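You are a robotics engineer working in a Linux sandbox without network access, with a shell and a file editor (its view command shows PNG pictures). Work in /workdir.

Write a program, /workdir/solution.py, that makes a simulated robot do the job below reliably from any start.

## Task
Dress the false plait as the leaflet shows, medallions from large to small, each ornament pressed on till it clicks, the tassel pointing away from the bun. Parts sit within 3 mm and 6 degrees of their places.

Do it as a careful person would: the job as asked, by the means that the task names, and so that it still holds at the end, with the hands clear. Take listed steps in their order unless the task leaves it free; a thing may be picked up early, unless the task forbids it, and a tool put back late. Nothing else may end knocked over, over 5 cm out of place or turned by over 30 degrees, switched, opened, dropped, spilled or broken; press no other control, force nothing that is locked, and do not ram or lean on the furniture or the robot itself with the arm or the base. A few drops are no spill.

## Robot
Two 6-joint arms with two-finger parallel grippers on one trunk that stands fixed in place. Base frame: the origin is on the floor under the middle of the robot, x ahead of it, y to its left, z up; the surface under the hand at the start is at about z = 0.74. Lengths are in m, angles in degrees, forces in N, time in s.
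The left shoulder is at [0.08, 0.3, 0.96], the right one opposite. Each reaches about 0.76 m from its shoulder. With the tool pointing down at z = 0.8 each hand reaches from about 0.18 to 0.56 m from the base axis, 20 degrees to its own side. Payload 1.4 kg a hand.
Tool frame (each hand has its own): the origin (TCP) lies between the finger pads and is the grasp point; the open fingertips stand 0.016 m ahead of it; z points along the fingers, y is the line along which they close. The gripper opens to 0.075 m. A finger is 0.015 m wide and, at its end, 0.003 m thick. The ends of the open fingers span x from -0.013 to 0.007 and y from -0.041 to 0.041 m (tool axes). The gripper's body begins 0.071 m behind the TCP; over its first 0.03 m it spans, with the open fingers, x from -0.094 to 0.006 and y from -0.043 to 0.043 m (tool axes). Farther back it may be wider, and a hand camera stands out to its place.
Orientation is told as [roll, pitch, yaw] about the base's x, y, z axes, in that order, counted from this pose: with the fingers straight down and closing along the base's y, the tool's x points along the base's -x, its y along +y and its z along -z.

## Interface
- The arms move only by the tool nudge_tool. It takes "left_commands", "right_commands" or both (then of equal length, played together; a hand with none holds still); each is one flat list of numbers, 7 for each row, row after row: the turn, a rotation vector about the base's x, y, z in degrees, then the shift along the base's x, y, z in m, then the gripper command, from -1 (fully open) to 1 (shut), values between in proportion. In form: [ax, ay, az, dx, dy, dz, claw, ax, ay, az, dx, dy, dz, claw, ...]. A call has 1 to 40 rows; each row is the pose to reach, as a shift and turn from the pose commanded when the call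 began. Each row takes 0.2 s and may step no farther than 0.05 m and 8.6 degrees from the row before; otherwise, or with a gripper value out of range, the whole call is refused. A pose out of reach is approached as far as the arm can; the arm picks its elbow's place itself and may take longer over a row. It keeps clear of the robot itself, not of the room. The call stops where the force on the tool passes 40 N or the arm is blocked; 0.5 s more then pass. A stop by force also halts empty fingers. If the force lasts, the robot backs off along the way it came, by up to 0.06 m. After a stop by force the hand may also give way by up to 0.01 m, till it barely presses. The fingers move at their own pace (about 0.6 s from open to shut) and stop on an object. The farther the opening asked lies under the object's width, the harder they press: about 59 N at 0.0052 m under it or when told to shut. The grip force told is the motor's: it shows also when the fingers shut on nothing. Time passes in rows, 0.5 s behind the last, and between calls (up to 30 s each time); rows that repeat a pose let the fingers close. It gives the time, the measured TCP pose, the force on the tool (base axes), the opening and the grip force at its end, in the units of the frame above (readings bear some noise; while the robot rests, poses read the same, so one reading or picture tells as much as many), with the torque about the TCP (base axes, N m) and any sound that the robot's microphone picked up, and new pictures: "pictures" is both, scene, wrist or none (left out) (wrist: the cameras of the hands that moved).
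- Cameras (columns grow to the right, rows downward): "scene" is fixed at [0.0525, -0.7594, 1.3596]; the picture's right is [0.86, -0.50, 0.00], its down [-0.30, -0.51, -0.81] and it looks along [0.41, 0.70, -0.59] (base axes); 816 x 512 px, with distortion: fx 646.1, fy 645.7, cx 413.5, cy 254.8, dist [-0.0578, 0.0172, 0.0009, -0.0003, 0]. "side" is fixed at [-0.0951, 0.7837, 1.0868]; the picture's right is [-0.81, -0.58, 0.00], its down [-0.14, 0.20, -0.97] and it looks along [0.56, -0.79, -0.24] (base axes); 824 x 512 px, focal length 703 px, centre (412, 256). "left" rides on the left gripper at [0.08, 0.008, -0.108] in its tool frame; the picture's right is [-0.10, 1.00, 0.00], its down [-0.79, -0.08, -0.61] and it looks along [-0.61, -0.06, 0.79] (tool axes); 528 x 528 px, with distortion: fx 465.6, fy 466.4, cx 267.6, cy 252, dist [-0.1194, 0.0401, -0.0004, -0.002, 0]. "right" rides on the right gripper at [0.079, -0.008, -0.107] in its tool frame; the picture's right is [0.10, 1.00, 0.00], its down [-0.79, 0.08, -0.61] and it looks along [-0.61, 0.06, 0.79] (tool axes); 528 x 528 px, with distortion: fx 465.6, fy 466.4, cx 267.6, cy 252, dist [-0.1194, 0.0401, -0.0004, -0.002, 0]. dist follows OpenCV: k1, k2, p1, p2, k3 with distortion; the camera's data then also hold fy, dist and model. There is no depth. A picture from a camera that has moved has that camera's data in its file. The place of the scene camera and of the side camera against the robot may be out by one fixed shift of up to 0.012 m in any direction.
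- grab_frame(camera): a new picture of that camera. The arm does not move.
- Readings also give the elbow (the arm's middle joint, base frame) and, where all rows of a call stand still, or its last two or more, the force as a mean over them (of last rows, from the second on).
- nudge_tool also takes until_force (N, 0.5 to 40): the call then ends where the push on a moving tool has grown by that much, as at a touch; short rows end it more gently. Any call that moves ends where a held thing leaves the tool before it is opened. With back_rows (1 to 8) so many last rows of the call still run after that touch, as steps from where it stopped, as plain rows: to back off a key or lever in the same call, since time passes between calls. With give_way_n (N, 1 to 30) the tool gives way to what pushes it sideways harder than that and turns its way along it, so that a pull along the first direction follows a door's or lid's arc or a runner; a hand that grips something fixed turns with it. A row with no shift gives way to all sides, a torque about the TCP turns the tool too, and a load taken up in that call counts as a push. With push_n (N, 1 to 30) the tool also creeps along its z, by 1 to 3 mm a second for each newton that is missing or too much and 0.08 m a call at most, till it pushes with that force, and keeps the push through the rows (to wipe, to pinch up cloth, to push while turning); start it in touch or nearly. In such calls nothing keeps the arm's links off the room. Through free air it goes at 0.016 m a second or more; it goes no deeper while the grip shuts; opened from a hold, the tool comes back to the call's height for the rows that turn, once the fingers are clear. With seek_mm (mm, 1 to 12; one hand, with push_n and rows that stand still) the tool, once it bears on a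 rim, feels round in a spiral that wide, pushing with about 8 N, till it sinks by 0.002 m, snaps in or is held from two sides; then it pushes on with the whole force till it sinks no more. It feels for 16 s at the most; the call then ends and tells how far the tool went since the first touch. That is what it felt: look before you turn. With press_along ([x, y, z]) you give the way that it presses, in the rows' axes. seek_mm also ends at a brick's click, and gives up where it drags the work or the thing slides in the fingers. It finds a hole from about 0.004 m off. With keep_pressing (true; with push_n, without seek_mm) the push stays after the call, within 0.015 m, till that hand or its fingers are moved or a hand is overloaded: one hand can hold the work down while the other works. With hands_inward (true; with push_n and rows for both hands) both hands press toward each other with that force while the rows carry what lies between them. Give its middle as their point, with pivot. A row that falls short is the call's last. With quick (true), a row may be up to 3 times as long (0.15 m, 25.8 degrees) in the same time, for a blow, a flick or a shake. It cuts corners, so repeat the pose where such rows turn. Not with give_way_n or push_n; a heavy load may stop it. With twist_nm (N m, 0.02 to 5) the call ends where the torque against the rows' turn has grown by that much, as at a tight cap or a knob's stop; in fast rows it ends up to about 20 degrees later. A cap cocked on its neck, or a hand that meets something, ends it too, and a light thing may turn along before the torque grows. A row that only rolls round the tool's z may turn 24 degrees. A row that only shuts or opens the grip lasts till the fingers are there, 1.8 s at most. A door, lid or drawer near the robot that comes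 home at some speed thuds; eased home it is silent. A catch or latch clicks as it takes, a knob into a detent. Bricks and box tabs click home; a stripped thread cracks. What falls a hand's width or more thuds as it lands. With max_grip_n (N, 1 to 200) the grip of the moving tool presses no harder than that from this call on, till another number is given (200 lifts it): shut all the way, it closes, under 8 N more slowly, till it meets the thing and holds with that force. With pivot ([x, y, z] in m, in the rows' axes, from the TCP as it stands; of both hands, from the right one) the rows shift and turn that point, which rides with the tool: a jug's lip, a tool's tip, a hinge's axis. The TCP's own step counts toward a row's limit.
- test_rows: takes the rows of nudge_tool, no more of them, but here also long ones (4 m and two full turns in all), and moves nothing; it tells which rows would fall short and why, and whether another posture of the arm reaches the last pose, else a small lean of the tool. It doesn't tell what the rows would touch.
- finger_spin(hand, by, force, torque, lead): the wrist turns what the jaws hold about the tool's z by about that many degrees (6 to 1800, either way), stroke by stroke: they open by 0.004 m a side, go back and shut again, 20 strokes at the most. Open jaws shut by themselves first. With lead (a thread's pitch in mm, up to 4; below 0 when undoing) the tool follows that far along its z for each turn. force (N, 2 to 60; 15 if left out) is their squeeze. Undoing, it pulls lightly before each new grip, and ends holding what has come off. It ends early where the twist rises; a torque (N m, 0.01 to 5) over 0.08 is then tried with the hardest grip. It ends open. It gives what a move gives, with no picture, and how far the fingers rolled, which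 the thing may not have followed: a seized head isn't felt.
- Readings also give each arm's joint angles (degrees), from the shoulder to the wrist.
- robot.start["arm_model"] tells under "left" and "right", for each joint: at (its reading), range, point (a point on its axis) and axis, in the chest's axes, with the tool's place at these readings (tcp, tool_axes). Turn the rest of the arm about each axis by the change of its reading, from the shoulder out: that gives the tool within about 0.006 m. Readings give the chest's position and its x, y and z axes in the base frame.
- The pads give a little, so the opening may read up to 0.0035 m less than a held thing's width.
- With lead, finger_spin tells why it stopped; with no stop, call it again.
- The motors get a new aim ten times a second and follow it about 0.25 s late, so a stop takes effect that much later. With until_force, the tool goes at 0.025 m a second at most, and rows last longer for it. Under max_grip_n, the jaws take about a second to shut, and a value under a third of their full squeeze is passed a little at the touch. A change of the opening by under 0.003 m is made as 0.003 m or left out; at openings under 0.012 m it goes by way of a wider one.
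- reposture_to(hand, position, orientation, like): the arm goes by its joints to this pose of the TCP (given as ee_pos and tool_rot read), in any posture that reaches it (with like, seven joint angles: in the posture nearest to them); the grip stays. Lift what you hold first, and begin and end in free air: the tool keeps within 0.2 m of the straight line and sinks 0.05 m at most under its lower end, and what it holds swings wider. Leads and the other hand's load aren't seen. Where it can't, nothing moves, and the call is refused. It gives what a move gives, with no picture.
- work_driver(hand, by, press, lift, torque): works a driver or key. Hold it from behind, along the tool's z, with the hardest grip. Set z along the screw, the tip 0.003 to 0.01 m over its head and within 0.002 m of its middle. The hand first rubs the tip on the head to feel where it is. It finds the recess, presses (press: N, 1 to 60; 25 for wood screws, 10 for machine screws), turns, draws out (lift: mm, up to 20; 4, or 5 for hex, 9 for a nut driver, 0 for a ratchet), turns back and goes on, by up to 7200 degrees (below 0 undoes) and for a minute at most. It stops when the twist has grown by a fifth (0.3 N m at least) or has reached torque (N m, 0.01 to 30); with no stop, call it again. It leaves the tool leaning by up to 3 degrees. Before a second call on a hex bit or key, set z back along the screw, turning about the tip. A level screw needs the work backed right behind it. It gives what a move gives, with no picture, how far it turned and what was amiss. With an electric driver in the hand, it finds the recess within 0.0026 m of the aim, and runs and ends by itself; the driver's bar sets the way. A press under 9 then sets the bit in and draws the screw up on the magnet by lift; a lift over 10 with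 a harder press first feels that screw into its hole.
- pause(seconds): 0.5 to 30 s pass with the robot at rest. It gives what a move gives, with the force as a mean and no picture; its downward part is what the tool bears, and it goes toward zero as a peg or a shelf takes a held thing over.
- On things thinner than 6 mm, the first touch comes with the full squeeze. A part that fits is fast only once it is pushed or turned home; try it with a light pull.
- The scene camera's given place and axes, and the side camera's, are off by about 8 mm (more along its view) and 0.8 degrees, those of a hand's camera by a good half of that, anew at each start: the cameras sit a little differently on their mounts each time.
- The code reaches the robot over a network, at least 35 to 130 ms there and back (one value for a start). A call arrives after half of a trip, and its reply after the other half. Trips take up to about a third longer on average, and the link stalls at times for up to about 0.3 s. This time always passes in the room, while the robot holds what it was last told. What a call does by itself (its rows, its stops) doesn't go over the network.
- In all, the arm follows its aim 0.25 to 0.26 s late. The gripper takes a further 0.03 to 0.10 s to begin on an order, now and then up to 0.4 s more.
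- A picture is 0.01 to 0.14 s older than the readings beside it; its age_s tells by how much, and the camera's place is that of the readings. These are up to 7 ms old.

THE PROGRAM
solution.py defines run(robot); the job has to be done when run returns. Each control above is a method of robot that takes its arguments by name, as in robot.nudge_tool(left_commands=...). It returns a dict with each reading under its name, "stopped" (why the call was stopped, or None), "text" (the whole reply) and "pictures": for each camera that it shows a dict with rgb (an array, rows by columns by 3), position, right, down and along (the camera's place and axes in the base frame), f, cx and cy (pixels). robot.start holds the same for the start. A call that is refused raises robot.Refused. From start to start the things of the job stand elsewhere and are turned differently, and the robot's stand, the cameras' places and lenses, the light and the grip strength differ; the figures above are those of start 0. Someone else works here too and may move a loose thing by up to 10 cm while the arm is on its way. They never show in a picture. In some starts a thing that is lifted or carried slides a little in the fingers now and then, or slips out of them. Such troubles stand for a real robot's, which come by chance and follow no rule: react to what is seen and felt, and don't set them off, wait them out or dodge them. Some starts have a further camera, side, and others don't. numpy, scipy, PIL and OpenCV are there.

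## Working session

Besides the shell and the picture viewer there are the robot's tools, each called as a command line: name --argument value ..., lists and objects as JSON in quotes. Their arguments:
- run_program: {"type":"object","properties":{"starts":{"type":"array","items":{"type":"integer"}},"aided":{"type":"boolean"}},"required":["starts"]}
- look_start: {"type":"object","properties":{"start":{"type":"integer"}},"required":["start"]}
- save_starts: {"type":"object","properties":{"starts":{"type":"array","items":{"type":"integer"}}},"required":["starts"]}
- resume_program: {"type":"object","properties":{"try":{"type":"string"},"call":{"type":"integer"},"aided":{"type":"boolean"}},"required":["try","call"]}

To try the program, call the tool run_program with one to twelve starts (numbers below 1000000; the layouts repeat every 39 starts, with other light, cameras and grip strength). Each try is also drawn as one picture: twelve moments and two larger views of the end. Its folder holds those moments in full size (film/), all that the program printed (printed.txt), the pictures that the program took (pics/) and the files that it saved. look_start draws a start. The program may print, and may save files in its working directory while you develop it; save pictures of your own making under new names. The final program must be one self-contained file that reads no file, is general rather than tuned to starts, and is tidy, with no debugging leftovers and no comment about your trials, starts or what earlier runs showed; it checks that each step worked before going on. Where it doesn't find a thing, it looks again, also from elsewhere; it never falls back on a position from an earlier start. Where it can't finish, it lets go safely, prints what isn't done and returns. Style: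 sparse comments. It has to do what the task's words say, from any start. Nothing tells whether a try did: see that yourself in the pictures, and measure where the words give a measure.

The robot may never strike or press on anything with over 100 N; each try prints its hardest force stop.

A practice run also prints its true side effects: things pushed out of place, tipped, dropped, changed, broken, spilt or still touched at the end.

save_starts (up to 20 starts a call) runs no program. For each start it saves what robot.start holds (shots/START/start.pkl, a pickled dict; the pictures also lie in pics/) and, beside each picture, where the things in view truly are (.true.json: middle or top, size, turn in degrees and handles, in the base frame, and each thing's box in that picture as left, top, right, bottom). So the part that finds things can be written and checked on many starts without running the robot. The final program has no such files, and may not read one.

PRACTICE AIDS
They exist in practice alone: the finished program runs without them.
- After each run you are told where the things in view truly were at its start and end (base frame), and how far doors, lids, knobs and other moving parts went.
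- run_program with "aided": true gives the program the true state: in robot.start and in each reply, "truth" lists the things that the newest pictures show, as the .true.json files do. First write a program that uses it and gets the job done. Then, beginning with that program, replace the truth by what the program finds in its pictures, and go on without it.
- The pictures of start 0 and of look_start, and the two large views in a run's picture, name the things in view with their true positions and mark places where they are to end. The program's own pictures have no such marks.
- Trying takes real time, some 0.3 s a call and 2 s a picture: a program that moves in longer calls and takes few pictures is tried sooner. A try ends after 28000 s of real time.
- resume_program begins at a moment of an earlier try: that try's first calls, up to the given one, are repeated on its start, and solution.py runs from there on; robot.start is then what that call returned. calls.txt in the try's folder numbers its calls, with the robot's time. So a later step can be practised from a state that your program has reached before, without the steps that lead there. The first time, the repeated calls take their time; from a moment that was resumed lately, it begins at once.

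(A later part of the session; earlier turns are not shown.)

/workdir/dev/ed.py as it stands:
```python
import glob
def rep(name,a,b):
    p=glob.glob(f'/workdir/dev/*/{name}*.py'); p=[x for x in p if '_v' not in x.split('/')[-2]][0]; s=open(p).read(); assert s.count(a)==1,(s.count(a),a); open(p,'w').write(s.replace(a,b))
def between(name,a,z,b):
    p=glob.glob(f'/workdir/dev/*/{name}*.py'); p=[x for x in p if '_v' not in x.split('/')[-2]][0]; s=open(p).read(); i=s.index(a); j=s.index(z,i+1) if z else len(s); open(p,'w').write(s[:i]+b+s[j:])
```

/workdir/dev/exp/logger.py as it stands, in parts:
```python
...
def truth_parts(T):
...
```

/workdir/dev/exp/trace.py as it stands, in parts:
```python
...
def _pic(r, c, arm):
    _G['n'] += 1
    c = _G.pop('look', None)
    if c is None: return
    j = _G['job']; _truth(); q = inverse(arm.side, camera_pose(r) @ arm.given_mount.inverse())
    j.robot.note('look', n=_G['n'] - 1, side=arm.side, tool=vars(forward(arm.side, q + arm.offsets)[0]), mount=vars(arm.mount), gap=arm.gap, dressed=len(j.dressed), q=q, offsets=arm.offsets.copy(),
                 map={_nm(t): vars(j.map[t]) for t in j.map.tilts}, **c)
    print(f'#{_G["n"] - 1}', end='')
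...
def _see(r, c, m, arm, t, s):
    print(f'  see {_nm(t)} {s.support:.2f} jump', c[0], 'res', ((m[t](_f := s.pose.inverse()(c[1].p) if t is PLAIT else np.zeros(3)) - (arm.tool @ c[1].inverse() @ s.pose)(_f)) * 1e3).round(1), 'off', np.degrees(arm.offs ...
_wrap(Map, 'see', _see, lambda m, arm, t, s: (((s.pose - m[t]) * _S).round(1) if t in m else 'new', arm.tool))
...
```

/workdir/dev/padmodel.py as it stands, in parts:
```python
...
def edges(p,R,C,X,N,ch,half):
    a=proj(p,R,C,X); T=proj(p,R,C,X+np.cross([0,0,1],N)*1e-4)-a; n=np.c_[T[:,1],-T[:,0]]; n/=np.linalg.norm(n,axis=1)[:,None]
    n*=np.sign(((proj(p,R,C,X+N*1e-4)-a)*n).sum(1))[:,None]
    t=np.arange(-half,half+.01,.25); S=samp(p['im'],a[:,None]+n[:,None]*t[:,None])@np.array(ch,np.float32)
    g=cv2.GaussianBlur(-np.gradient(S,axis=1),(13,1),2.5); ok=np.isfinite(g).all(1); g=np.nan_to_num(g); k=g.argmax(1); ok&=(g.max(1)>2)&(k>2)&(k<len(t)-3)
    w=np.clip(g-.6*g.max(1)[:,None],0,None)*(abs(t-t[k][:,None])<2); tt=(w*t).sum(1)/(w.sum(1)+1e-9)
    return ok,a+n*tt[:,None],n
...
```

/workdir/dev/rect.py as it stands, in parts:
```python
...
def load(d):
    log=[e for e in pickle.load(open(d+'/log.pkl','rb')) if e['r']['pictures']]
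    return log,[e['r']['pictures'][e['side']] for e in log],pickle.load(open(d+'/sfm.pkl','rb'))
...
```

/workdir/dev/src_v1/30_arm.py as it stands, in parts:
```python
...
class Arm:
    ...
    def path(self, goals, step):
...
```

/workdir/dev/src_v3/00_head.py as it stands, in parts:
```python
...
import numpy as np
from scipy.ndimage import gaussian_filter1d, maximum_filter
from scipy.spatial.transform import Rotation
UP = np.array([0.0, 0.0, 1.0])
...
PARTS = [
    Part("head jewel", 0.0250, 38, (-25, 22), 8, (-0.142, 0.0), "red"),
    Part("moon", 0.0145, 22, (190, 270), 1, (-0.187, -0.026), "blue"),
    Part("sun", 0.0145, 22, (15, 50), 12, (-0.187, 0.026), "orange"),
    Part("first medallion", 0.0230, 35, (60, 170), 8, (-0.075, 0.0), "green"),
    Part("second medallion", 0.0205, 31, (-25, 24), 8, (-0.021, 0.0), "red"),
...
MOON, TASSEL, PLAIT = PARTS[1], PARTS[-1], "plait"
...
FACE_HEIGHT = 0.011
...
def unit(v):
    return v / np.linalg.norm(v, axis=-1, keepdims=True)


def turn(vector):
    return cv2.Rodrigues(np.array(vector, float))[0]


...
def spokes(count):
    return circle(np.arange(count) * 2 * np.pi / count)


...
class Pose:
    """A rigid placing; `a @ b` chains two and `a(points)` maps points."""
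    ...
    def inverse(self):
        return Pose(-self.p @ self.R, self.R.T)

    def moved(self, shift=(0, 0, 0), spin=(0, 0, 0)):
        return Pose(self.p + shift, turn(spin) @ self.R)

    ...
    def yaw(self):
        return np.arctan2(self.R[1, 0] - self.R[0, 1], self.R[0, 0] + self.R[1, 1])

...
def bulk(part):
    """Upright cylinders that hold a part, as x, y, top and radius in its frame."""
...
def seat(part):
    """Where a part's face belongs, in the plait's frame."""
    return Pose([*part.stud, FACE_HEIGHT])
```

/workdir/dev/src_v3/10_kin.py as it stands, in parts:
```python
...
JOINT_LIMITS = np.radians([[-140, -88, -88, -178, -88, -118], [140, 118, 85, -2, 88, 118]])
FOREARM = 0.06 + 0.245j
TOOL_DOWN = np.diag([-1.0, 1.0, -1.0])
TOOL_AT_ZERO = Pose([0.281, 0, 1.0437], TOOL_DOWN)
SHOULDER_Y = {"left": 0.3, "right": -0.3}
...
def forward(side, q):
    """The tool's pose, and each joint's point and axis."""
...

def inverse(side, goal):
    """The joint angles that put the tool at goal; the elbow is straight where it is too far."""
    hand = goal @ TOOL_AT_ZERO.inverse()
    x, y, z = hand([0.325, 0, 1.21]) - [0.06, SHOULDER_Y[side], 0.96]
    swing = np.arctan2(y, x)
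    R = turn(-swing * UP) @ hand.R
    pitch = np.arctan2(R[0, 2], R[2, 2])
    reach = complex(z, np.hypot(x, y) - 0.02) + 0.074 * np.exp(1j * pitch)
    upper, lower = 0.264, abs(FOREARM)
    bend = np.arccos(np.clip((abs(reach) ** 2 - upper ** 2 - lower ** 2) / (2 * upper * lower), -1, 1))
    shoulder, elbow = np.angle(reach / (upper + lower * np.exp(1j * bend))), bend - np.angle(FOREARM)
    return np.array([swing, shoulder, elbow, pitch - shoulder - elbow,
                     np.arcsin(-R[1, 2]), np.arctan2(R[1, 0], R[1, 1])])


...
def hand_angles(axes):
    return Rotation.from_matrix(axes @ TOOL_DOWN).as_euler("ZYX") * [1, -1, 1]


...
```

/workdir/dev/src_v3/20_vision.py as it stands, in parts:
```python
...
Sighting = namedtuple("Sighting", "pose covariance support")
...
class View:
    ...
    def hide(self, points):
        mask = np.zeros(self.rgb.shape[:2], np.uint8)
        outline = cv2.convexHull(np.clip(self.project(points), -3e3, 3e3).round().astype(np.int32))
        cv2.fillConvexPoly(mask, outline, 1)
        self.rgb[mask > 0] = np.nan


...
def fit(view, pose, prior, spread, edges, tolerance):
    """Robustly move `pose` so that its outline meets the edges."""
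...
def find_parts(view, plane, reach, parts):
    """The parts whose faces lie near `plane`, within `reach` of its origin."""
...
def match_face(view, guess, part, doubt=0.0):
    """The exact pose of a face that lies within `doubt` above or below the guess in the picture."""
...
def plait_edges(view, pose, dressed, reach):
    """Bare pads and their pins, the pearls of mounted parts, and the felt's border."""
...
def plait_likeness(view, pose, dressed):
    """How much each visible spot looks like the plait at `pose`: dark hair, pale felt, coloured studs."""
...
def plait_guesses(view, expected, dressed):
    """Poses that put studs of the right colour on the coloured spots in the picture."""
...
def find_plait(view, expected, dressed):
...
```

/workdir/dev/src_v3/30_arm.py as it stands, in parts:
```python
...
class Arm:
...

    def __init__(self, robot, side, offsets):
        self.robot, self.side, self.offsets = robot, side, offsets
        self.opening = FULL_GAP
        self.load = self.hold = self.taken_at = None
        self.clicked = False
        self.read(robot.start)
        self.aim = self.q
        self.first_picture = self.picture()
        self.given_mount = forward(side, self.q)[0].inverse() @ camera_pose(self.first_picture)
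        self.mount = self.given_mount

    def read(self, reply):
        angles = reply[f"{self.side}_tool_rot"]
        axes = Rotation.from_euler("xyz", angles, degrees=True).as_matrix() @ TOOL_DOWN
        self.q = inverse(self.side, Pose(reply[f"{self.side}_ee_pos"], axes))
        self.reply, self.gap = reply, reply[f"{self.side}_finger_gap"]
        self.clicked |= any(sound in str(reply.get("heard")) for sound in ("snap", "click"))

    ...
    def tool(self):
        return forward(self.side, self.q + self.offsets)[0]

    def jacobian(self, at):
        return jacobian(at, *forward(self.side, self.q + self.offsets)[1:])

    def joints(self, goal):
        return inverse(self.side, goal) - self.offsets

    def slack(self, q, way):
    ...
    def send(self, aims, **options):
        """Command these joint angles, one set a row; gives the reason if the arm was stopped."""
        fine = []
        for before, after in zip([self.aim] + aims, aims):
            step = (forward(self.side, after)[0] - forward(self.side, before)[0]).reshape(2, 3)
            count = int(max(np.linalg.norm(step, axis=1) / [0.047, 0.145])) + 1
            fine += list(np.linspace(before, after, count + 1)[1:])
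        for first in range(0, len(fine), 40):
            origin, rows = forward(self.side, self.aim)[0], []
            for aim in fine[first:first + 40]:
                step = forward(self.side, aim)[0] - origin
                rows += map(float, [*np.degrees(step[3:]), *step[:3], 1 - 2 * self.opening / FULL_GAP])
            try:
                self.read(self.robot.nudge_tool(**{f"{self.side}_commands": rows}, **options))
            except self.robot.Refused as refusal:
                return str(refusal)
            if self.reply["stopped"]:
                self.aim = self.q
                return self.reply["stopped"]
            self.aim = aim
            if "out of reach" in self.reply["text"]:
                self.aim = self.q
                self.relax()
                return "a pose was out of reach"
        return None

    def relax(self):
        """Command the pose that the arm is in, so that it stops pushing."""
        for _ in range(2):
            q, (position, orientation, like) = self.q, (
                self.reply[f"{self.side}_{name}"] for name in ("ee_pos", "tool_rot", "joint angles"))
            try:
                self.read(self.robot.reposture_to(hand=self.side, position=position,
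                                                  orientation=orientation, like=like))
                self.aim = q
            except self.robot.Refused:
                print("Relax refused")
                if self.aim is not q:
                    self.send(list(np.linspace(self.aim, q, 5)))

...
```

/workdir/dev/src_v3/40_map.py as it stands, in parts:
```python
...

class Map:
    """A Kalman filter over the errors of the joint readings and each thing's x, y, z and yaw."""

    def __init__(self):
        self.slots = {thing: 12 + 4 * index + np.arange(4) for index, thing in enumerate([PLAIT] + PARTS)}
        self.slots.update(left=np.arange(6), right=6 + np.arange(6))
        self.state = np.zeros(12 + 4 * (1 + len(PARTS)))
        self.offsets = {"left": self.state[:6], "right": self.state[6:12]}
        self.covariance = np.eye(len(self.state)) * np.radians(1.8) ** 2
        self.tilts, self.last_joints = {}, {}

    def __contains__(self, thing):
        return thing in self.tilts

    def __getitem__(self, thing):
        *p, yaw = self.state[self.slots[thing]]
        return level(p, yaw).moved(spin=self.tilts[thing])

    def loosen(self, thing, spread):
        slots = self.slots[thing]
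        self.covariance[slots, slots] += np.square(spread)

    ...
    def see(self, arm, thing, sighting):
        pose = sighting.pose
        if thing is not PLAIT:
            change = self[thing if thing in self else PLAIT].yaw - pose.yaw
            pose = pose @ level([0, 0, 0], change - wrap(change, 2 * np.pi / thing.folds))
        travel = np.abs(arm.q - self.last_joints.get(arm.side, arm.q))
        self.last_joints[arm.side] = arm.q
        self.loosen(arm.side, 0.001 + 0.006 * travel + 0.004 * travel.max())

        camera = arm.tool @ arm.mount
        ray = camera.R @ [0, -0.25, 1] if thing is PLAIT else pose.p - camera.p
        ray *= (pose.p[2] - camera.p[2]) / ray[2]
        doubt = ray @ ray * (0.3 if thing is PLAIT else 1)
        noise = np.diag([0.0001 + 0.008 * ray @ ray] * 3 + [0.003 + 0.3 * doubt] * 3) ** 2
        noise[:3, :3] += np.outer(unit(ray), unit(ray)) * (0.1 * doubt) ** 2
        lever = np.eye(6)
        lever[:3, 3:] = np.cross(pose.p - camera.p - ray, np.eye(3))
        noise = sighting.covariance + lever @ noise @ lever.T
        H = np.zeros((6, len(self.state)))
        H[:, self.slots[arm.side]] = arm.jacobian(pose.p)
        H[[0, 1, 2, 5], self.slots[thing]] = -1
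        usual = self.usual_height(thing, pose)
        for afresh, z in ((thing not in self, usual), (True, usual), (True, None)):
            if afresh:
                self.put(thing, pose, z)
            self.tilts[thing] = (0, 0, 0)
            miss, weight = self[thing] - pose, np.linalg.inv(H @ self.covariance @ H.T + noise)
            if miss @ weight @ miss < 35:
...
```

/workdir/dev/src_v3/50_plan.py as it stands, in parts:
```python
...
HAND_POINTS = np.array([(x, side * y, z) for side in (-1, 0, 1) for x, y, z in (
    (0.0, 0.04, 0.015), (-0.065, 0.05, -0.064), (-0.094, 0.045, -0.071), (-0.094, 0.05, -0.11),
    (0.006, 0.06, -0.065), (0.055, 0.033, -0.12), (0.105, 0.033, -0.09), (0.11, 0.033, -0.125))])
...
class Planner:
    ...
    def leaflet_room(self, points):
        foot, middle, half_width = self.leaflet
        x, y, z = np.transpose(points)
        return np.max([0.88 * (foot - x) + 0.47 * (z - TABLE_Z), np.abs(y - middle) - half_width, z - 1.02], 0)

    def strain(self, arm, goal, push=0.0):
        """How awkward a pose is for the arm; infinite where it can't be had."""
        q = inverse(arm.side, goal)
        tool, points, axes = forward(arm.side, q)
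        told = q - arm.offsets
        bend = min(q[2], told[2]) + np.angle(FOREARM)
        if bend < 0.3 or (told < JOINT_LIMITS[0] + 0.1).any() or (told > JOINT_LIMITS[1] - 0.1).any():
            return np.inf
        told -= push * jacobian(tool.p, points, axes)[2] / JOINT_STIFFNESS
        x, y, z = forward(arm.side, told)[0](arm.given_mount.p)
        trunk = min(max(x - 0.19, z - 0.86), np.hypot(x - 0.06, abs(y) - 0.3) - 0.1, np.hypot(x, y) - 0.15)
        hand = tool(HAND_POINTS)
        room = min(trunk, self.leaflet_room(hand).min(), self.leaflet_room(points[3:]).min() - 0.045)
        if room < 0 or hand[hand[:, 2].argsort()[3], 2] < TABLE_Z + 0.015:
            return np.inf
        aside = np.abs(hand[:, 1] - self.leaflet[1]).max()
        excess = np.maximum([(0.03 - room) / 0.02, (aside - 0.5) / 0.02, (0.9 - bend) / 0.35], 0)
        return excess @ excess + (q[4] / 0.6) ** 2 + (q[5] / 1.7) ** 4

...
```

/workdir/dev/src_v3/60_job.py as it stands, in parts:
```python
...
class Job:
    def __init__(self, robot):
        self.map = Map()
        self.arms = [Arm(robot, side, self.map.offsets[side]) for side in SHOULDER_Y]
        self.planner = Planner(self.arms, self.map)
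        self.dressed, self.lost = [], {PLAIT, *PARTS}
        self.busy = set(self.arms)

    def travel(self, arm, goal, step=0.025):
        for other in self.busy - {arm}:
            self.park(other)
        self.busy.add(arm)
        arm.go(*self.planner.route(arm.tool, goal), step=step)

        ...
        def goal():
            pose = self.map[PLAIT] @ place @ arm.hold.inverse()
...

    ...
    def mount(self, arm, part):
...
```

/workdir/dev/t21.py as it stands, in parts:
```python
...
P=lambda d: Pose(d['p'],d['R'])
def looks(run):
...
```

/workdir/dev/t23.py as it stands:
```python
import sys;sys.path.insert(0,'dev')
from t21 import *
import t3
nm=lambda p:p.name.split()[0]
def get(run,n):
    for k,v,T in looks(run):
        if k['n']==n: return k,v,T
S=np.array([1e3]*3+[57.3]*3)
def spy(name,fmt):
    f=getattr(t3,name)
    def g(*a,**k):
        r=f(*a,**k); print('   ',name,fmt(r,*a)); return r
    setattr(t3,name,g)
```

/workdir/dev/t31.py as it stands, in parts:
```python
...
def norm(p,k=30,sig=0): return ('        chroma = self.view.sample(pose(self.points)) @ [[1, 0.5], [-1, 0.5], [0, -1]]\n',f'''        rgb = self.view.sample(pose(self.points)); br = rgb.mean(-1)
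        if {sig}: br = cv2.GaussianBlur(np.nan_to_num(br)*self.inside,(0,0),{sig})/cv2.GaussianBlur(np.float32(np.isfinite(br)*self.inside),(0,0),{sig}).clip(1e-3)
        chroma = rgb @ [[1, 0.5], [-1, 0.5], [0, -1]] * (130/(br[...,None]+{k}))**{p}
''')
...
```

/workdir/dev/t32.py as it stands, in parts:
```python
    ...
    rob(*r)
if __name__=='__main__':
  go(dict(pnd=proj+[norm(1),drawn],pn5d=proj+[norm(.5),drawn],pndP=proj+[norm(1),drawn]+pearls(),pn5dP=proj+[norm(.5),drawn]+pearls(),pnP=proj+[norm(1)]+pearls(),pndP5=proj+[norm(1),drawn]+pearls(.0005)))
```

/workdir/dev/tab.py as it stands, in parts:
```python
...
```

View /workdir/dev/a.png

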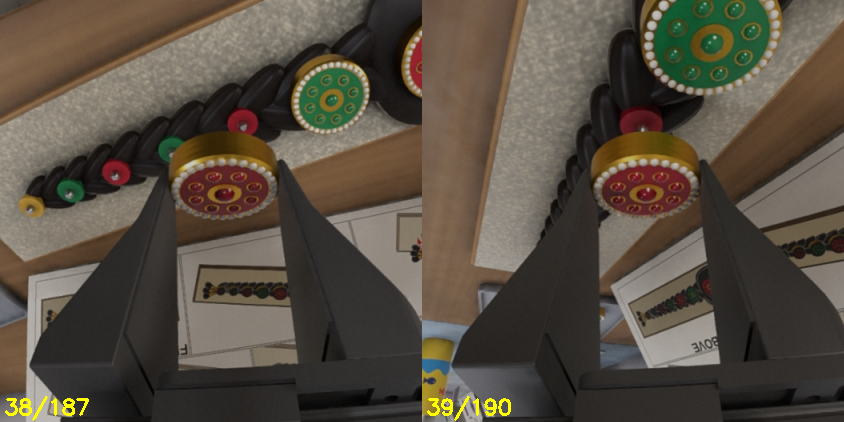

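```bash
cd /workdir; cat > dev/t34.py <<'E'
# true pose of the current part relative to its seat for each call between two pictures
import sys;sys.path.insert(0,'dev')
from t23 import *
run,a,b=sys.argv[1],int(sys.argv[2]),int(sys.argv[3])
log=pickle.load(open(f'runs/{run}/log.pkl','rb')); n=-1; T={}; call=-1
for i,e in enumerate(log):
    if e[0]=='note':
        if e[1]=='look': k=e[2]; n=k['n']
        continue
    call+=1
    r=e[2]
    if isinstance(r,str): print(r); continue
    if 'truth' in r: T.update(truth_parts(r['truth']))
    if a<=n<b:
        part=PARTS[int(sys.argv[4])] if len(sys.argv)>4 else PARTS[min(8,k['dressed'])]; sd=k['side']
        q=inverse(sd,Pose(r[sd+'_ee_pos'],Rotation.from_euler('xyz',r[sd+'_tool_rot'],degrees=True).as_matrix()@TOOL_DOWN))
        print(call,e[0][:5],((T[part]-T['plait']@seat(part))*S).round(1)[[0,1,2,5]],'tilt',T[part].raw['tilt'],'pl',(T['plait'].p[:2]*1e3).round(1),'q',np.degrees(q).round(1),'F',np.round(r[sd+'_ft_force']),'%.1f'%(r[sd+'_finger_gap']*1e3),r.get('heard') or '')
E
python3 dev/t34.py 019_start8 66 67
```

```text
323 nudge [-0.1  1.   9.2  0. ] tilt 0 pl [490.  61.] q [-39.1  62.4 -40.4 -43.3  -2.9  -3. ] F [-4.  2. -0.] 24.6 
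324 nudge [-0.1  1.   7.2  0. ] tilt 0 pl [490.  61.] q [-39.3  62.5 -39.9 -43.9  -2.9  -2.9] F [ 3. -2. -0.] 24.6 
325 nudge [0.9 2.  7.2 0. ] tilt 1 pl [490.  61.] q [-39.3  62.5 -39.9 -44.1  -2.4  -3. ] F [ 3. -2.  1.] 24.6 
326 nudge [0.9 2.  5.2 0. ] tilt 1 pl [490.  61.] q [-39.3  62.6 -39.9 -44.2  -2.4  -3. ] F [-1.  0. -0.] 24.6 
327 nudge [1.9 1.  5.2 0. ] tilt 1 pl [490.  61.] q [-39.3  62.7 -39.9 -44.5  -2.4  -3. ] F [-3.  4. -1.] 24.6 
328 nudge [1.9 1.  4.2 0. ] tilt 1 pl [490.  61.] q [-39.2  62.8 -40.  -44.4  -2.4  -3. ] F [-2.  1. -0.] 24.6 
329 nudge [ 1.9 -0.   4.2  0. ] tilt 0 pl [490.  61.] q [-39.2  63.2 -40.5 -44.3  -2.7  -2.9] F [-2.  1. -2.] 24.6 
330 nudge [ 3.9 -2.   6.2  0. ] tilt 1 pl [490.  61.] q [-39.2  63.3 -41.2 -44.1  -2.7  -2.9] F [-8.  6. -1.] 24.6 
331 nudge [ 3.9 -2.   5.2  0. ] tilt 1 pl [490.  61.] q [-39.2  63.6 -40.9 -44.6  -2.8  -2.9] F [ 4. -4. 17.] 24.6 
332 nudge [ 3.9 -2.   5.2  0. ] tilt 0 pl [490.  61.] q [-39.2  63.7 -40.9 -44.6  -2.8  -3. ] F [-2.  1. 17.] 24.6 
333 nudge [ 3.9 -2.   5.2  0. ] tilt 0 pl [490.  61.] q [-39.2  63.8 -40.9 -44.5  -2.8  -3. ] F [-3.  1. 18.] 24.6 
334 nudge [ 3.9 -2.   5.2  0. ] tilt 0 pl [490.  61.] q [-39.2  63.8 -40.7 -44.6  -2.8  -3. ] F [-3.  4. 21.] 24.6 
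335 nudge [ 3.9 -2.   5.2  0. ] tilt 0 pl [490.  61.] q [-39.2  64.  -40.5 -44.5  -2.8  -3. ] F [ 3. -2. 27.] 24.6 
336 nudge [ 3.9 -2.   5.2  0. ] tilt 1 pl [490.  61.] q [-39.2  63.2 -40.4 -45.   -2.8  -2.9] F [-2.  1.  3.] 24.6 
337 repos [ 3.9 -2.   5.2  0. ] tilt 1 pl [490.  61.] q [-39.2  63.1 -40.7 -44.9  -2.8  -3. ] F [ 4. -3.  2.] 24.6 
338 repos [ 3.9 -2.   5.2  0. ] tilt 1 pl [490.  61.] q [-39.2  63.1 -40.6 -44.9  -2.8  -3. ] F [-1.  1. -0.] 24.6 
339 nudge [ 7.9 -5.   4.2 -1. ] tilt 11 pl [490.  61.] q [-39.6  50.1 -11.1 -74.8  -2.5  -2.8] F [ 6. -3. 11.] 24.6 
340 repos [ 7.9 -5.   4.2 -1. ] tilt 11 pl [490.  61.] q [-39.5  50.  -11.2 -75.   -2.4  -2.8] F [-3.  3.  2.] 24.6 
341 repos [ 7.9 -5.   4.2 -1. ] tilt 11 pl [490.  61.] q [-39.5  49.9 -11.1 -75.1  -2.4  -2.8] F [0. 1. 1.] 24.6 
342 nudge [ 7.9 -5.   4.2 -1. ] tilt 10 pl [490.  61.] q [-39.5  50.2 -11.  -75.2  -2.4  -2.9] F [ 1. -1. 16.] 24.6 
343 nudge [ 7.9 -5.   4.2  0. ] tilt 10 pl [490.  61.] q [-39.5  50.3 -10.9 -75.1  -2.4  -2.9] F [-0.  0. 14.] 24.6 
344 nudge [ 7.9 -5.   4.2  0. ] tilt 10 pl [490.  61.] q [-39.5  50.4 -10.9 -74.8  -2.5  -3. ] F [-1.  0. 17.] 24.6 
345 nudge [ 7.9 -5.   5.2  0. ] tilt 9 pl [490.  61.] q [-39.4  50.  -11.  -75.3  -2.4  -2.9] F [-1.  2.  5.] 24.6 
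346 repos [ 7.9 -5.   5.2  0. ] tilt 9 pl [490.  61.] q [-39.4  49.9 -11.  -75.3  -2.5  -2.9] F [-2.  1.  1.] 24.6 
347 repos [ 7.9 -5.   5.2  0. ] tilt 9 pl [490.  61.] q [-39.3  49.9 -11.  -75.3  -2.4  -2.9] F [-2.  0.  0.] 24.6 
348 nudge [-17.1  19.   46.2   0. ] tilt 7 pl [490.  61.] q [-38.8  53.1 -31.7 -42.3  -3.   -3.4] F [-0.  0. -0.] 24.6 Traceback (most recent call last):
  File "/workdir/dev/t34.py", line 16, in <module>
    q=inverse(sd,Pose(r[sd+'_ee_pos'],Rotation.from_euler('xyz',r[sd+'_tool_rot'],degrees=True).as_matrix()@TOOL_DOWN))
                      ~^^^^^^^^^^^^^^
KeyError: 'left_ee_pos'
```

```bash
cd /workdir; grep -h "true fifth" runs/019_start8/out.txt; sed -i "s/    if a<=n<b:/    if a<=n<b and 'time_s' in r and 'left_ee_pos' in r:/" dev/t34.py
cat > dev/t35.py <<'E'
# cache of sightings (tool frame) for filter replay
import sys;sys.path.insert(0,'dev')
from t23 import *
from multiprocessing import Pool
def one(run):
    log=pickle.load(open(f'runs/{run}/log.pkl','rb')); out=[]
    L=list(looks(run)); idx=[i for i,e in enumerate(log) if e[0]=='note' and e[1]=='look']
    for j,(k,v,T) in enumerate(L):
        d=k['dressed']; tool=P(k['tool']); ss={}; held=None
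        part=PARTS[d-1] if k['by']=='misfit' else PARTS[min(d,8)]
        if k['hold']:
            e=tool@P(k['hold']); s=match_face(v,e,part,.008)
            if s: held=vars(tool.inverse()@s.pose); e=s.pose
            for x,y,top,radius in bulk(part):
                rim=spokes(24)*(radius+.001); v.hide(e(np.vstack([rim+[x,y,top],rim+[x,y,-FACE_HEIGHT]])))
        nxt=L[j+1][0] if j+1<len(L) else k
        if k['by'] in('bring','misfit') or k['by']=='views' and len(nxt['map'])<=max(1,len(k['map'])):
            ss['plait']=find_plait(v,P(k['map']['plait']) if 'plait' in k['map'] else None,PARTS[:d])
        for i,p in enumerate(PARTS):
            if k['by'] in('pick','misfit') and p is part or k['by']=='views' and nm(p) in nxt['map'] and nm(p) not in k['map']:
                e=P(nxt['map'][nm(p)]); ss[i]=t3.find_parts(v,e,.03,[p]).get(p) or match_face(v,e,p,.008)
        qs=[]
        for e in log[idx[j]:idx[j+1] if j+1<len(idx) else None]:
            if e[0] in('nudge_tool','reposture_to') and not isinstance(e[2],str):
                r=e[2]; sd=k['side']
                qs.append((e[0],inverse(sd,Pose(r[sd+'_ee_pos'],Rotation.from_euler('xyz',r[sd+'_tool_rot'],degrees=True).as_matrix()@TOOL_DOWN)),r[sd+'_finger_gap'],r.get('heard')))
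        out.append(dict(k=k,part=PARTS.index(part),held=held,ss={t:(vars(tool.inverse()@s.pose),s.covariance,s.support) for t,s in ss.items() if s},qs=qs,T={(t if t=='plait' else PARTS.index(t)):dict(p=x.p,R=x.R) for t,x in T.items()}))
    return run,out
if __name__=='__main__':
    with Pool(2) as p: R=dict(p.map(one,[r[5:] for a in sys.argv[1:] for r in sorted(glob.glob('runs/'+a+'*'))]))
    pickle.dump(R,open('dev/t35.pkl','wb')); print(len(R))
E
cd dev; python3 - <<'E'
from ed import *
between('20','def find_plait(',None,'''def find_plait(view, expected, dressed):
    """The plait where it is expected; elsewhere only if the picture shows a good part of it."""
    guesses = plait_guesses(view, expected, dressed)
    ranked = sorted(guesses, key=lambda guess: -plait_likeness(view, guess, dressed).sum())
    found = []
    for guess in guesses[:expected is not None] + ranked[:4]:
        pose = guess
        for reach, tolerance in ((9, 7.0), (6, 4.0), (4, 2.0), (2.5, 1.2), (2, 1.0)):
            studs, border = plait_edges(view, pose, dressed, reach)
            sighting = fit(view, pose, guess, [0.01] * 3 + [0.03] * 3, studs + [border], tolerance)
            if sighting is None:
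                break
            pose = sighting.pose
        else:
            votes, counts = plait_likeness(view, pose, dressed), np.array([len(edges.points) for edges in studs])
            unmoved = expected is not None and np.linalg.norm((pose - expected) * [1, 1, 1, 0.2, 0.2, 0.2]) < 0.025
            enough = ((counts >= 6).sum() >= 3 and sighting.support >= 70
                      or unmoved and counts.sum() >= 9 and sighting.support >= 22)
            if enough and pose.tilt < 0.2 and votes.sum() > 5 + 0.25 * len(votes):
                found.append(sighting)
    return max(found, key=lambda sighting: sighting.support, default=None)
''')
E
cd ..; time python3 dev/t35.py 019
```

```text
true fifth [ 0.  -0.1  0.2  0.   0.   0. ] 0
8
real	5m3.260s
user	9m51.388s
sys	0m2.048s
```

```bash
cd /workdir/dev; python3 - <<'E'
from ed import *
# kinematics: least bend
rep('10','''def inverse(side, goal):
    """The joint angles that put the tool at goal; the elbow is straight where it is too far."""''','''def inverse(side, goal, least_bend=0.0):
    """The joint angles that put the tool at goal, or as near as the elbow's least bend allows."""''')
rep('10','''    bend = np.arccos(np.clip((abs(reach) ** 2 - upper ** 2 - lower ** 2) / (2 * upper * lower), -1, 1))
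''','''    bend = np.arccos(np.clip((abs(reach) ** 2 - upper ** 2 - lower ** 2) / (2 * upper * lower),
                             -1, np.cos(least_bend)))
''')
rep('10','FOREARM = 0.06 + 0.245j\n','FOREARM = 0.06 + 0.245j\nLEAST_BEND = 0.3\n')
rep('30','''    def __init__(self, robot, side, offsets):
        self.robot, self.side, self.offsets = robot, side, offsets
''','''    def __init__(self, robot, side, errors):
        self.robot, self.side = robot, side
        self.offsets, self.shift = errors[:6], errors[6:]
''')
rep('30','''        return forward(self.side, self.q + self.offsets)[0]

    def jacobian(self, at):
        return jacobian(at, *forward(self.side, self.q + self.offsets)[1:])

    def joints(self, goal):
        return inverse(self.side, goal) - self.offsets
''','''        return forward(self.side, self.q + self.offsets)[0].moved(self.shift)

    def jacobian(self, at):
        return jacobian(at - self.shift, *forward(self.side, self.q + self.offsets)[1:])

    def joints(self, goal):
        least_bend = LEAST_BEND + max(self.offsets[2], 0)
        return inverse(self.side, goal.moved(-self.shift), least_bend) - self.offsets
''')
rep('50','''        q = inverse(arm.side, goal)
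''','''        q = inverse(arm.side, goal.moved(-arm.shift))
''')
rep('50','''        if bend < 0.3 or (told < JOINT_LIMITS[0] + 0.1).any() or (told > JOINT_LIMITS[1] - 0.1).any():
''','''        if bend < LEAST_BEND or np.min([told - JOINT_LIMITS[0], JOINT_LIMITS[1] - told]) < 0.1:
''')
rep('50','''        hand = tool(HAND_POINTS)
        room = min(trunk, self.leaflet_room(hand).min(), self.leaflet_room(points[3:]).min() - 0.045)
''','''        hand, wrist = goal(HAND_POINTS), points[3:] + arm.shift
        room = min(trunk, self.leaflet_room(hand).min(), self.leaflet_room(wrist).min() - 0.045)
''')
between('40','class Map','    def __contains__','''class Map:
    """A Kalman filter over each arm's reading errors and each thing's x, y, z and yaw."""

    def __init__(self):
        self.slots = {thing: 18 + 4 * index + np.arange(4) for index, thing in enumerate([PLAIT] + PARTS)}
        self.slots.update(left=np.arange(9), right=9 + np.arange(9))
        self.state = np.zeros(18 + 4 * (1 + len(PARTS)))
        self.errors = {"left": self.state[:9], "right": self.state[9:18]}
        self.covariance = block_diag(*map(error_covariance, SHOULDER_Y), np.eye(len(self.state) - 18))
        self.tilts, self.last_joints = {}, {}

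''')
rep('40','class Map:','''def error_covariance(side):
    """Of six joint offsets and a shift of the whole arm, which about cancel in the middle of its reach."""
    middle = Pose([0.4, SHOULDER_Y[side] / 2, 0.8], TOOL_DOWN)
    spread = np.diag([0.015, 0.02, 0.02, 0.04, 0.04, 0.04, 0.004, 0.004, 0.004])
    spread[6:] -= jacobian(middle.p, *forward(side, inverse(side, middle))[1:])[:3] @ spread[:6]
    return spread @ spread.T


class Map:''')
rep('40','''self.loosen(arm.side, 0.001 + 0.006 * travel + 0.004 * travel.max())''','''self.loosen(arm.side, np.r_[0.001 + 0.006 * travel + 0.004 * travel.max(), 0, 0, 0])''')
rep('40','''= arm.jacobian(pose.p)''','''= np.c_[arm.jacobian(pose.p), np.eye(6, 3)]''')
rep('60','self.map.offsets[side]','self.map.errors[side]')
rep('00','from scipy.ndimage','from scipy.linalg import block_diag\nfrom scipy.ndimage')
rep('trace','tool=vars(forward(arm.side, q + arm.offsets)[0])','tool=vars(forward(arm.side, q + arm.offsets)[0].moved(arm.shift))')
rep('trace',"np.degrees(arm.offsets).round(1),","np.degrees(arm.offsets).round(1), (arm.shift * 1e3).round(),")
E
cd ..; cat > dev/t36.py <<'E'
# filter replay
import sys;sys.path.insert(0,'dev')
import t3,glob
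from t3 import *
SRC=''.join(open(f).read() for f in sorted(glob.glob('dev/src/[34]*.py')))
R=pickle.load(open('dev/t35.pkl','rb')); P=lambda d: Pose(d['p'],d['R']); S=np.array([1e3]*3+[57.3]*3)
def replay(name,*reps,last=False,v=False,rng=.9):
    src=SRC
    for a,b in reps: assert a in src,a; src=src.replace(a,b)
    G=dict(vars(t3)); exec(src,G)
    J={};E=[];afresh=0; TR=[]
    for run,L in R.items():
        m=G['Map'](); arms={}
        for j,l in enumerate(L):
            k=l['k']; sd=k['side']; part=PARTS[l['part']]
            if sd not in arms:
                a=arms[sd]=G['Arm'].__new__(G['Arm']); a.side=sd; a.offsets,a.shift=m.errors[sd][:6],m.errors[sd][6:]; a.mount=P(k['mount'])
            a=arms[sd]; a.q=k['q']; prev=L[j-1]['k']['by']; nxt=L[j+1]['k']['by'] if j+1<len(L) else ''
            isl=k['by']=='bring' and (nxt!='bring' or any(x[0]=='reposture_to' for x in l['qs']))
            if k['by']=='bring':
                e=a.tool@a.hold
                if l['held']:
                    s=a.tool@P(l['held']); ray=unit(s.p-a.tool(a.mount.p)); ch=s.p-e.p; sl=np.linalg.norm(np.cross(ch,ray))
                    if prev=='pick': J.setdefault('held',[]).append([ch@ray*1e3,sl*1e3,0,0,0,0])
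                    a.hold=a.tool.inverse()@s.moved(-rng/(1+(sl/.002)**2)*(ch@ray)*ray)
            for t,(p,cov,sup) in l['ss'].items():
                if isl and not last: continue
                t=G['PLAIT'] if t=='plait' else PARTS[t]; s=Sighting(a.tool@P(p),cov,sup)
                if t in m:
                    f=s.pose.inverse()(a.tool.p)*[1,1,0] if t=='plait' else np.zeros(3); B=turn(UP*hand_angles(a.tool.R)[0])
                    d=(s.pose@Pose(f)-m[t]@Pose(f)); d=np.r_[d[:3]@B,d[3:]@B]
                    if t!='plait': d[3:]=0
                    if np.linalg.norm(d[:3])<.02: J.setdefault(k['by']+('3' if isl else '2' if prev==k['by'] else '1')+('P' if t=='plait' else ''),[]).append(d*S)
                m.see(a,t,s)
            if k['by']=='pick' and nxt=='bring':
                i=[i for i,x in enumerate(l['qs']) if x[2]<2*part.radius+.001][0]; a.q=l['qs'][i-1][1]
                a.hold=a.tool.inverse()@m[part]; a.hold.p[1]=0
            if isl and any(x[3]=='snap' for x in l['qs']):
                i=[i for i,x in enumerate(l['qs']) if x[0]=='reposture_to'][-1]; a.q=l['qs'][i][1]
                E.append((a.tool(a.hold(-FACE_HEIGHT*UP))-m['plait']([*part.stud,0]))@turn(UP*hand_angles(a.tool.R)[0])*1e3)
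    E=np.array(E); rms=lambda x:np.sqrt((np.array(x)**2).mean(0))
    print(name.ljust(10),'click med',np.median(E,0),'sd',E.std(0),'mad',1.48*np.median(np.abs(E-np.median(E,0)),0),' '.join(f'{k}:{np.linalg.norm(rms(x)[:3]):.2f}' for k,x in sorted(J.items())))
    if v:
        for k,x in sorted(J.items()): print('   ',k,len(x),np.mean(x,0),np.std(x,0))
if __name__=='__main__':
    Q='0.001 + 0.006 * travel + 0.004 * travel.max(), 0, 0, 0'
    replay('old',('0.015, 0.02, 0.02, 0.04, 0.04, 0.04, 0.004, 0.004, 0.004','*[.031]*6,0,0,0'),('spread[6:] -= ','0*'))
    replay('new',v=True); replay('last',last=True,v=True)
    for q in ('0.0005 + 0.003 * travel + 0.002 * travel.max(), 0, 0, 0','0.0005 + 0.003 * travel + 0.002 * travel.max(), *[.0002+.001*travel.max()]*3','0.001 + 0.006 * travel + 0.004 * travel.max(), *[.0002+.002*travel.max()]*3','0.002 + 0.002 * travel + 0.002 * travel.max(), 0,0,0'):
        replay('q',(Q,q))
    replay('rng0',rng=0); replay('rng.7',rng=.7); replay('rng1',rng=1)
E
python3 dev/t36.py
```

```text
old        click med [-0.19 -0.07  0.38] sd [0.93 0.66 0.82] mad [0.81 0.65 0.69] bring1P:3.44 bring2P:1.44 held:1.59 misfit1P:0.86 pick1:3.90 pick2:1.70 views1P:1.36 views2P:8.51
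new        click med [-0.2  -0.04  0.36] sd [0.94 0.67 0.84] mad [0.84 0.63 0.73] bring1P:3.53 bring2P:1.44 held:1.59 misfit1P:0.86 pick1:4.33 pick2:1.72 views1P:1.49 views2P:5.82
    bring1P 81 [-0.07  0.06  1.08 -0.09  0.09  0.04] [1.61 1.71 2.4  0.41 0.41 0.26]
    bring2P 82 [-0.1  -0.17  0.05 -0.07  0.04  0.02] [0.66 1.21 0.39 0.2  0.24 0.15]
    held 81 [0.16 0.57 0.   0.   0.   0.  ] [1.41 0.41 0.   0.   0.   0.  ]
    misfit1P 72 [ 0.29 -0.01  0.29 -0.03  0.03 -0.  ] [0.38 0.56 0.35 0.16 0.12 0.14]
    pick1 75 [-0.24  0.15 -1.13  0.    0.    0.  ] [2.14 2.81 2.22 0.   0.   0.  ]
    pick2 84 [ 0.07  0.03 -0.19  0.    0.    0.  ] [0.92 0.93 1.09 0.   0.   0.  ]
    views1P 4 [-0.67  0.11  0.43 -0.15  0.39 -0.  ] [1.08 0.52 0.39 0.07 0.23 0.08]
    views2P 15 [-2.14 -1.6   1.2   0.31  0.86 -0.31] [2.99 3.88 1.15 1.43 1.27 1.31]
last       click med [-0.09  0.08  0.45] sd [0.91 0.66 0.77] mad [0.68 0.69 0.69] bring1P:3.51 bring2P:1.44 bring3P:0.89 held:1.59 misfit1P:1.02 pick1:4.46 pick2:1.73 views1P:2.35 views2P:5.82
    bring1P 81 [-0.05  0.07  1.1  -0.09  0.09  0.03] [1.61 1.64 2.42 0.4  0.4  0.26]
    bring2P 82 [-0.1  -0.17  0.06 -0.07  0.05  0.02] [0.67 1.2  0.39 0.2  0.24 0.15]
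    bring3P 83 [ 0.05 -0.17 -0.09 -0.02 -0.06  0.01] [0.5  0.6  0.38 0.25 0.26 0.21]
    held 81 [0.17 0.58 0.   0.   0.   0.  ] [1.41 0.41 0.   0.   0.   0.  ]
    misfit1P 72 [ 0.32  0.13  0.37 -0.02  0.03  0.  ] [0.48 0.67 0.3  0.13 0.11 0.13]
    pick1 75 [-0.24  0.19 -1.17  0.    0.    0.  ] [2.2  2.93 2.25 0.   0.   0.  ]
    pick2 84 [ 0.09  0.03 -0.19  0.    0.    0.  ] [0.94 0.93 1.11 0.   0.   0.  ]
    views1P 4 [-1.74  1.03  0.62 -0.06  0.67 -0.06] [0.65 0.69 0.36 0.07 0.06 0.1 ]
    views2P 15 [-2.14 -1.6   1.2   0.31  0.86 -0.31] [2.99 3.88 1.15 1.43 1.27 1.31]
q          click med [-0.19 -0.02  0.36] sd [0.96 0.67 0.81] mad [0.96 0.7  0.75] bring1P:2.82 bring2P:1.48 held:1.68 misfit1P:0.89 pick1:3.87 pick2:2.06 views1P:1.44 views2P:5.81
q          click med [-0.19  0.01  0.39] sd [0.95 0.67 0.83] mad [0.88 0.7  0.77] bring1P:2.90 bring2P:1.45 held:1.64 misfit1P:0.87 pick1:3.84 pick2:1.99 views1P:1.52 views2P:5.80
q          click med [-0.19 -0.03  0.29] sd [0.93 0.68 0.85] mad [0.72 0.64 0.66] bring1P:3.77 bring2P:1.43 held:1.57 misfit1P:0.86 pick1:4.26 pick2:1.61 views1P:1.55 views2P:5.87
q          click med [-0.25 -0.02  0.43] sd [1.   0.66 0.84] mad [0.71 0.58 0.75] bring1P:2.94 bring2P:1.46 held:1.60 misfit1P:0.88 pick1:4.29 pick2:2.00 views1P:1.25 views2P:5.78
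rng0       click med [-0.16 -0.02  0.2 ] sd [1.46 0.65 0.93] mad [0.87 0.68 0.71] bring1P:3.53 bring2P:1.44 held:1.59 misfit1P:0.86 pick1:4.33 pick2:1.72 views1P:1.49 views2P:5.82
rng.7      click med [-0.22 -0.02  0.28] sd [1.17 0.67 0.84] mad [0.6  0.67 0.63] bring1P:3.53 bring2P:1.44 held:1.59 misfit1P:0.86 pick1:4.33 pick2:1.72 views1P:1.49 views2P:5.82
rng1       click med [-0.06 -0.04  0.39] sd [0.92 0.67 0.88] mad [0.95 0.63 0.87] bring1P:3.53 bring2P:1.44 held:1.59 misfit1P:0.86 pick1:4.33 pick2:1.72 views1P:1.49 views2P:5.82
```

```bash
cd /workdir; cat > dev/t37.py <<'E'
import sys;sys.path.insert(0,'dev')
from t36 import *
for w in (.03,.08,.15,.3):
  X=[];Y=[]
  for run,L in R.items():
    st={}; 
    for j,l in enumerate(L):
        k=l['k']; sd=k['side']
        q,b=st.get(sd,(k['q'],np.zeros(6))); b=np.clip(b+(k['q']-q)/np.radians(w),-1,1); q=k['q']; l['b']=b
        for x in l['qs']: b=np.clip(b+(x[1]-q)/np.radians(w),-1,1); q=x[1]
        st[sd]=q,b
        p=L[j-1]
        if k['by']=='bring'==p['k']['by'] and 'plait' in l['ss'] and 'plait' in p['ss']:
            f=lambda l:forward(sd,l['k']['q']+k['offsets'])
            t1=f(l)[0]; true=f(p)[0]@P(p['ss']['plait'][0])@P(l['ss']['plait'][0]).inverse(); d=true-t1
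            if np.linalg.norm(d[:3])<.008:
                W=1/np.array([.0004]*3+[.003]*3); Y.append(d*W); X.append(jacobian(t1.p,*f(l)[1:])*(b-p['b'])*W[:,None])
  X=np.concatenate(X);Y=np.concatenate(Y); c=np.linalg.lstsq(X,Y,rcond=None)[0]
  print(w,np.degrees(c).round(3).tolist(),(Y.reshape(-1,6)/W*S).std(0),((Y-X@c).reshape(-1,6)/W*S).std(0))
E
python3 dev/t37.py
```

```text
0.03 [-0.003, 0.004, 0.001, -0.002, -0.033, -0.008] [0.6  0.84 0.37 0.18 0.25 0.19] [0.6  0.83 0.37 0.18 0.25 0.19]
0.08 [0.018, 0.004, 0.001, -0.003, -0.051, -0.01] [0.6  0.84 0.37 0.18 0.25 0.19] [0.6  0.79 0.37 0.18 0.25 0.19]
0.15 [0.032, 0.003, 0.0, -0.004, -0.04, -0.005] [0.6  0.84 0.37 0.18 0.25 0.19] [0.6  0.76 0.37 0.18 0.25 0.19]
0.3 [0.048, 0.003, 0.001, -0.005, -0.03, -0.0] [0.6  0.84 0.37 0.18 0.25 0.19] [0.58 0.72 0.37 0.18 0.25 0.19]
```

```bash
cd /workdir; cat > dev/t37.py <<'E'
import sys;sys.path.insert(0,'dev')
from t36 import *
for run,L in R.items():
    log=pickle.load(open(f'runs/{run}/log.pkl','rb')); idx=[i for i,e in enumerate(log) if e[0]=='note' and e[1]=='look']
    for l,i in zip(L,idx):
        sd=l['k']['side']; r=[e[2] for e in log[:i] if e[0] in('nudge_tool','reposture_to')][-1]; f=forward(sd,l['k']['q'])
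        l['tau']=-jacobian(f[0].p,*f[1:]).T@np.r_[r[sd+'_ft_force'],r[sd+'_moment']]
print(np.std([l['tau'] for L in R.values() for l in L],0))
for mode,w in [('play',.3),('play',.6),('play',1.5),('play',5),('tau',.05),('tau',.2),('tau',.6),('tau',3)]:
  X=[];Y=[]
  for run,L in R.items():
    st={}; 
    for j,l in enumerate(L):
        k=l['k']; sd=k['side']
        q,b=st.get(sd,(k['q'],np.zeros(6))); b=np.clip(b+(k['q']-q)/np.radians(w),-1,1); q=k['q']; l['b']=b if mode=='play' else np.tanh(l['tau']/w)
        for x in l['qs']: b=np.clip(b+(x[1]-q)/np.radians(w),-1,1); q=x[1]
        st[sd]=q,b
        p=L[j-1]
        if k['by']=='bring'==p['k']['by'] and 'plait' in l['ss'] and 'plait' in p['ss']:
            f=lambda l:forward(sd,l['k']['q']+k['offsets'])
            t1=f(l)[0]; true=f(p)[0]@P(p['ss']['plait'][0])@P(l['ss']['plait'][0]).inverse(); d=true-t1
            if np.linalg.norm(d[:3])<.008:
                W=1/np.array([.0004]*3+[.003]*3); Y.append(d*W); X.append(jacobian(t1.p,*f(l)[1:])*(l['b']-p['b'])*W[:,None])
                if w==3 and np.linalg.norm(d[:3])>.002: print(run,k['n'],d*S,np.degrees(k['q']-p['k']['q']),l['ss']['plait'][2],p['ss']['plait'][2])
  X=np.concatenate(X);Y=np.concatenate(Y); c=np.linalg.lstsq(X,Y,rcond=None)[0]
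  print(mode,w,np.degrees(c).round(3).tolist(),(Y.reshape(-1,6)/W*S).std(0),((Y-X@c).reshape(-1,6)/W*S).std(0))
E
python3 dev/t37.py
```

```text
[0.23 0.51 0.8  0.59 0.09 0.06]
play 0.3 [0.065, -0.007, -0.013, -0.002, 0.004, 0.015] [0.6  0.84 0.37 0.18 0.25 0.19] [0.56 0.69 0.37 0.18 0.25 0.18]
play 0.6 [0.076, -0.006, -0.011, -0.002, 0.0, 0.022] [0.6  0.84 0.37 0.18 0.25 0.19] [0.56 0.68 0.37 0.18 0.25 0.18]
play 1.5 [0.114, -0.007, -0.01, -0.002, -0.014, 0.044] [0.6  0.84 0.37 0.18 0.25 0.19] [0.56 0.71 0.37 0.18 0.25 0.18]
play 5 [0.294, -0.01, -0.016, 0.007, -0.048, 0.143] [0.6  0.84 0.37 0.18 0.25 0.19] [0.56 0.74 0.37 0.18 0.25 0.19]
tau 0.05 [-0.019, 0.0, 0.0, 0.002, -0.001, -0.008] [0.6  0.84 0.37 0.18 0.25 0.19] [0.6  0.81 0.37 0.18 0.25 0.19]
tau 0.2 [-0.025, -0.002, 0.005, -0.002, -0.023, -0.022] [0.6  0.84 0.37 0.18 0.25 0.19] [0.6  0.8  0.37 0.18 0.25 0.19]
tau 0.6 [-0.052, -0.006, 0.012, -0.008, -0.055, -0.064] [0.6  0.84 0.37 0.18 0.25 0.19] [0.6  0.79 0.37 0.18 0.25 0.19]
019_start1 37 [1.9  1.47 0.38 0.05 0.09 0.21] [ 0.39  6.56 -8.1   1.96 -0.67 -0.81] 65 73
019_start15 13 [ 1.46 -1.53 -0.46 -0.17 -0.1  -0.26] [-2.31  4.24 -2.31 -2.48  1.54  2.78] 76 82
019_start15 42 [1.58 2.34 0.06 0.05 0.06 0.24] [-0.87  5.81 -5.01  0.37  0.17  0.97] 87 95
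019_start34 54 [ 1.42 -2.03 -0.04 -0.02  0.07 -0.23] [-0.86  6.23 -6.41  0.09 -0.18  1.15] 127 167
019_start4 11 [ 0.85 -2.23 -0.28 -0.09 -0.08 -0.3 ] [-2.4   6.48 -8.02  2.5   1.4   0.18] 69 87
019_start4 17 [ 2.63 -2.08  0.39 -0.47  1.79 -0.67] [-1.2   6.62 -7.87  1.23  0.48  1.46] 26 35
019_start4 31 [ 0.98  2.68 -1.57  0.07 -0.03 -0.05] [ 1.9   7.83 -9.39  1.93 -1.58 -1.97] 60 103
019_start4 37 [ 1.31  1.75 -0.04  0.04 -0.02  0.1 ] [  0.56   8.9  -12.71   3.82  -0.75  -0.86] 129 155
019_start4 43 [ 0.28 -1.98  0.23 -0.01  0.01 -0.25] [ 0.64  5.05 -2.72 -2.7  -0.22 -0.81] 101 159
019_start4 60 [ 2.07  1.7  -1.15  0.12 -0.81  0.31] [ 1.26  7.39 -9.43  3.31  0.69  0.63] 72 108
019_start8 22 [ 1.46 -2.14  0.08 -0.09 -0.09 -0.28] [-1.36  4.72 -3.79 -2.    0.14  1.75] 101 123
019_start8 74 [ 1.29 -1.59  0.52 -0.1   0.12 -0.19] [ 1.    5.73 -5.49  0.75  1.71  0.82] 109 107
tau 3 [-0.229, -0.077, 0.1, -0.097, -0.276, -0.301] [0.6  0.84 0.37 0.18 0.25 0.19] [0.6  0.79 0.36 0.18 0.25 0.19]
```

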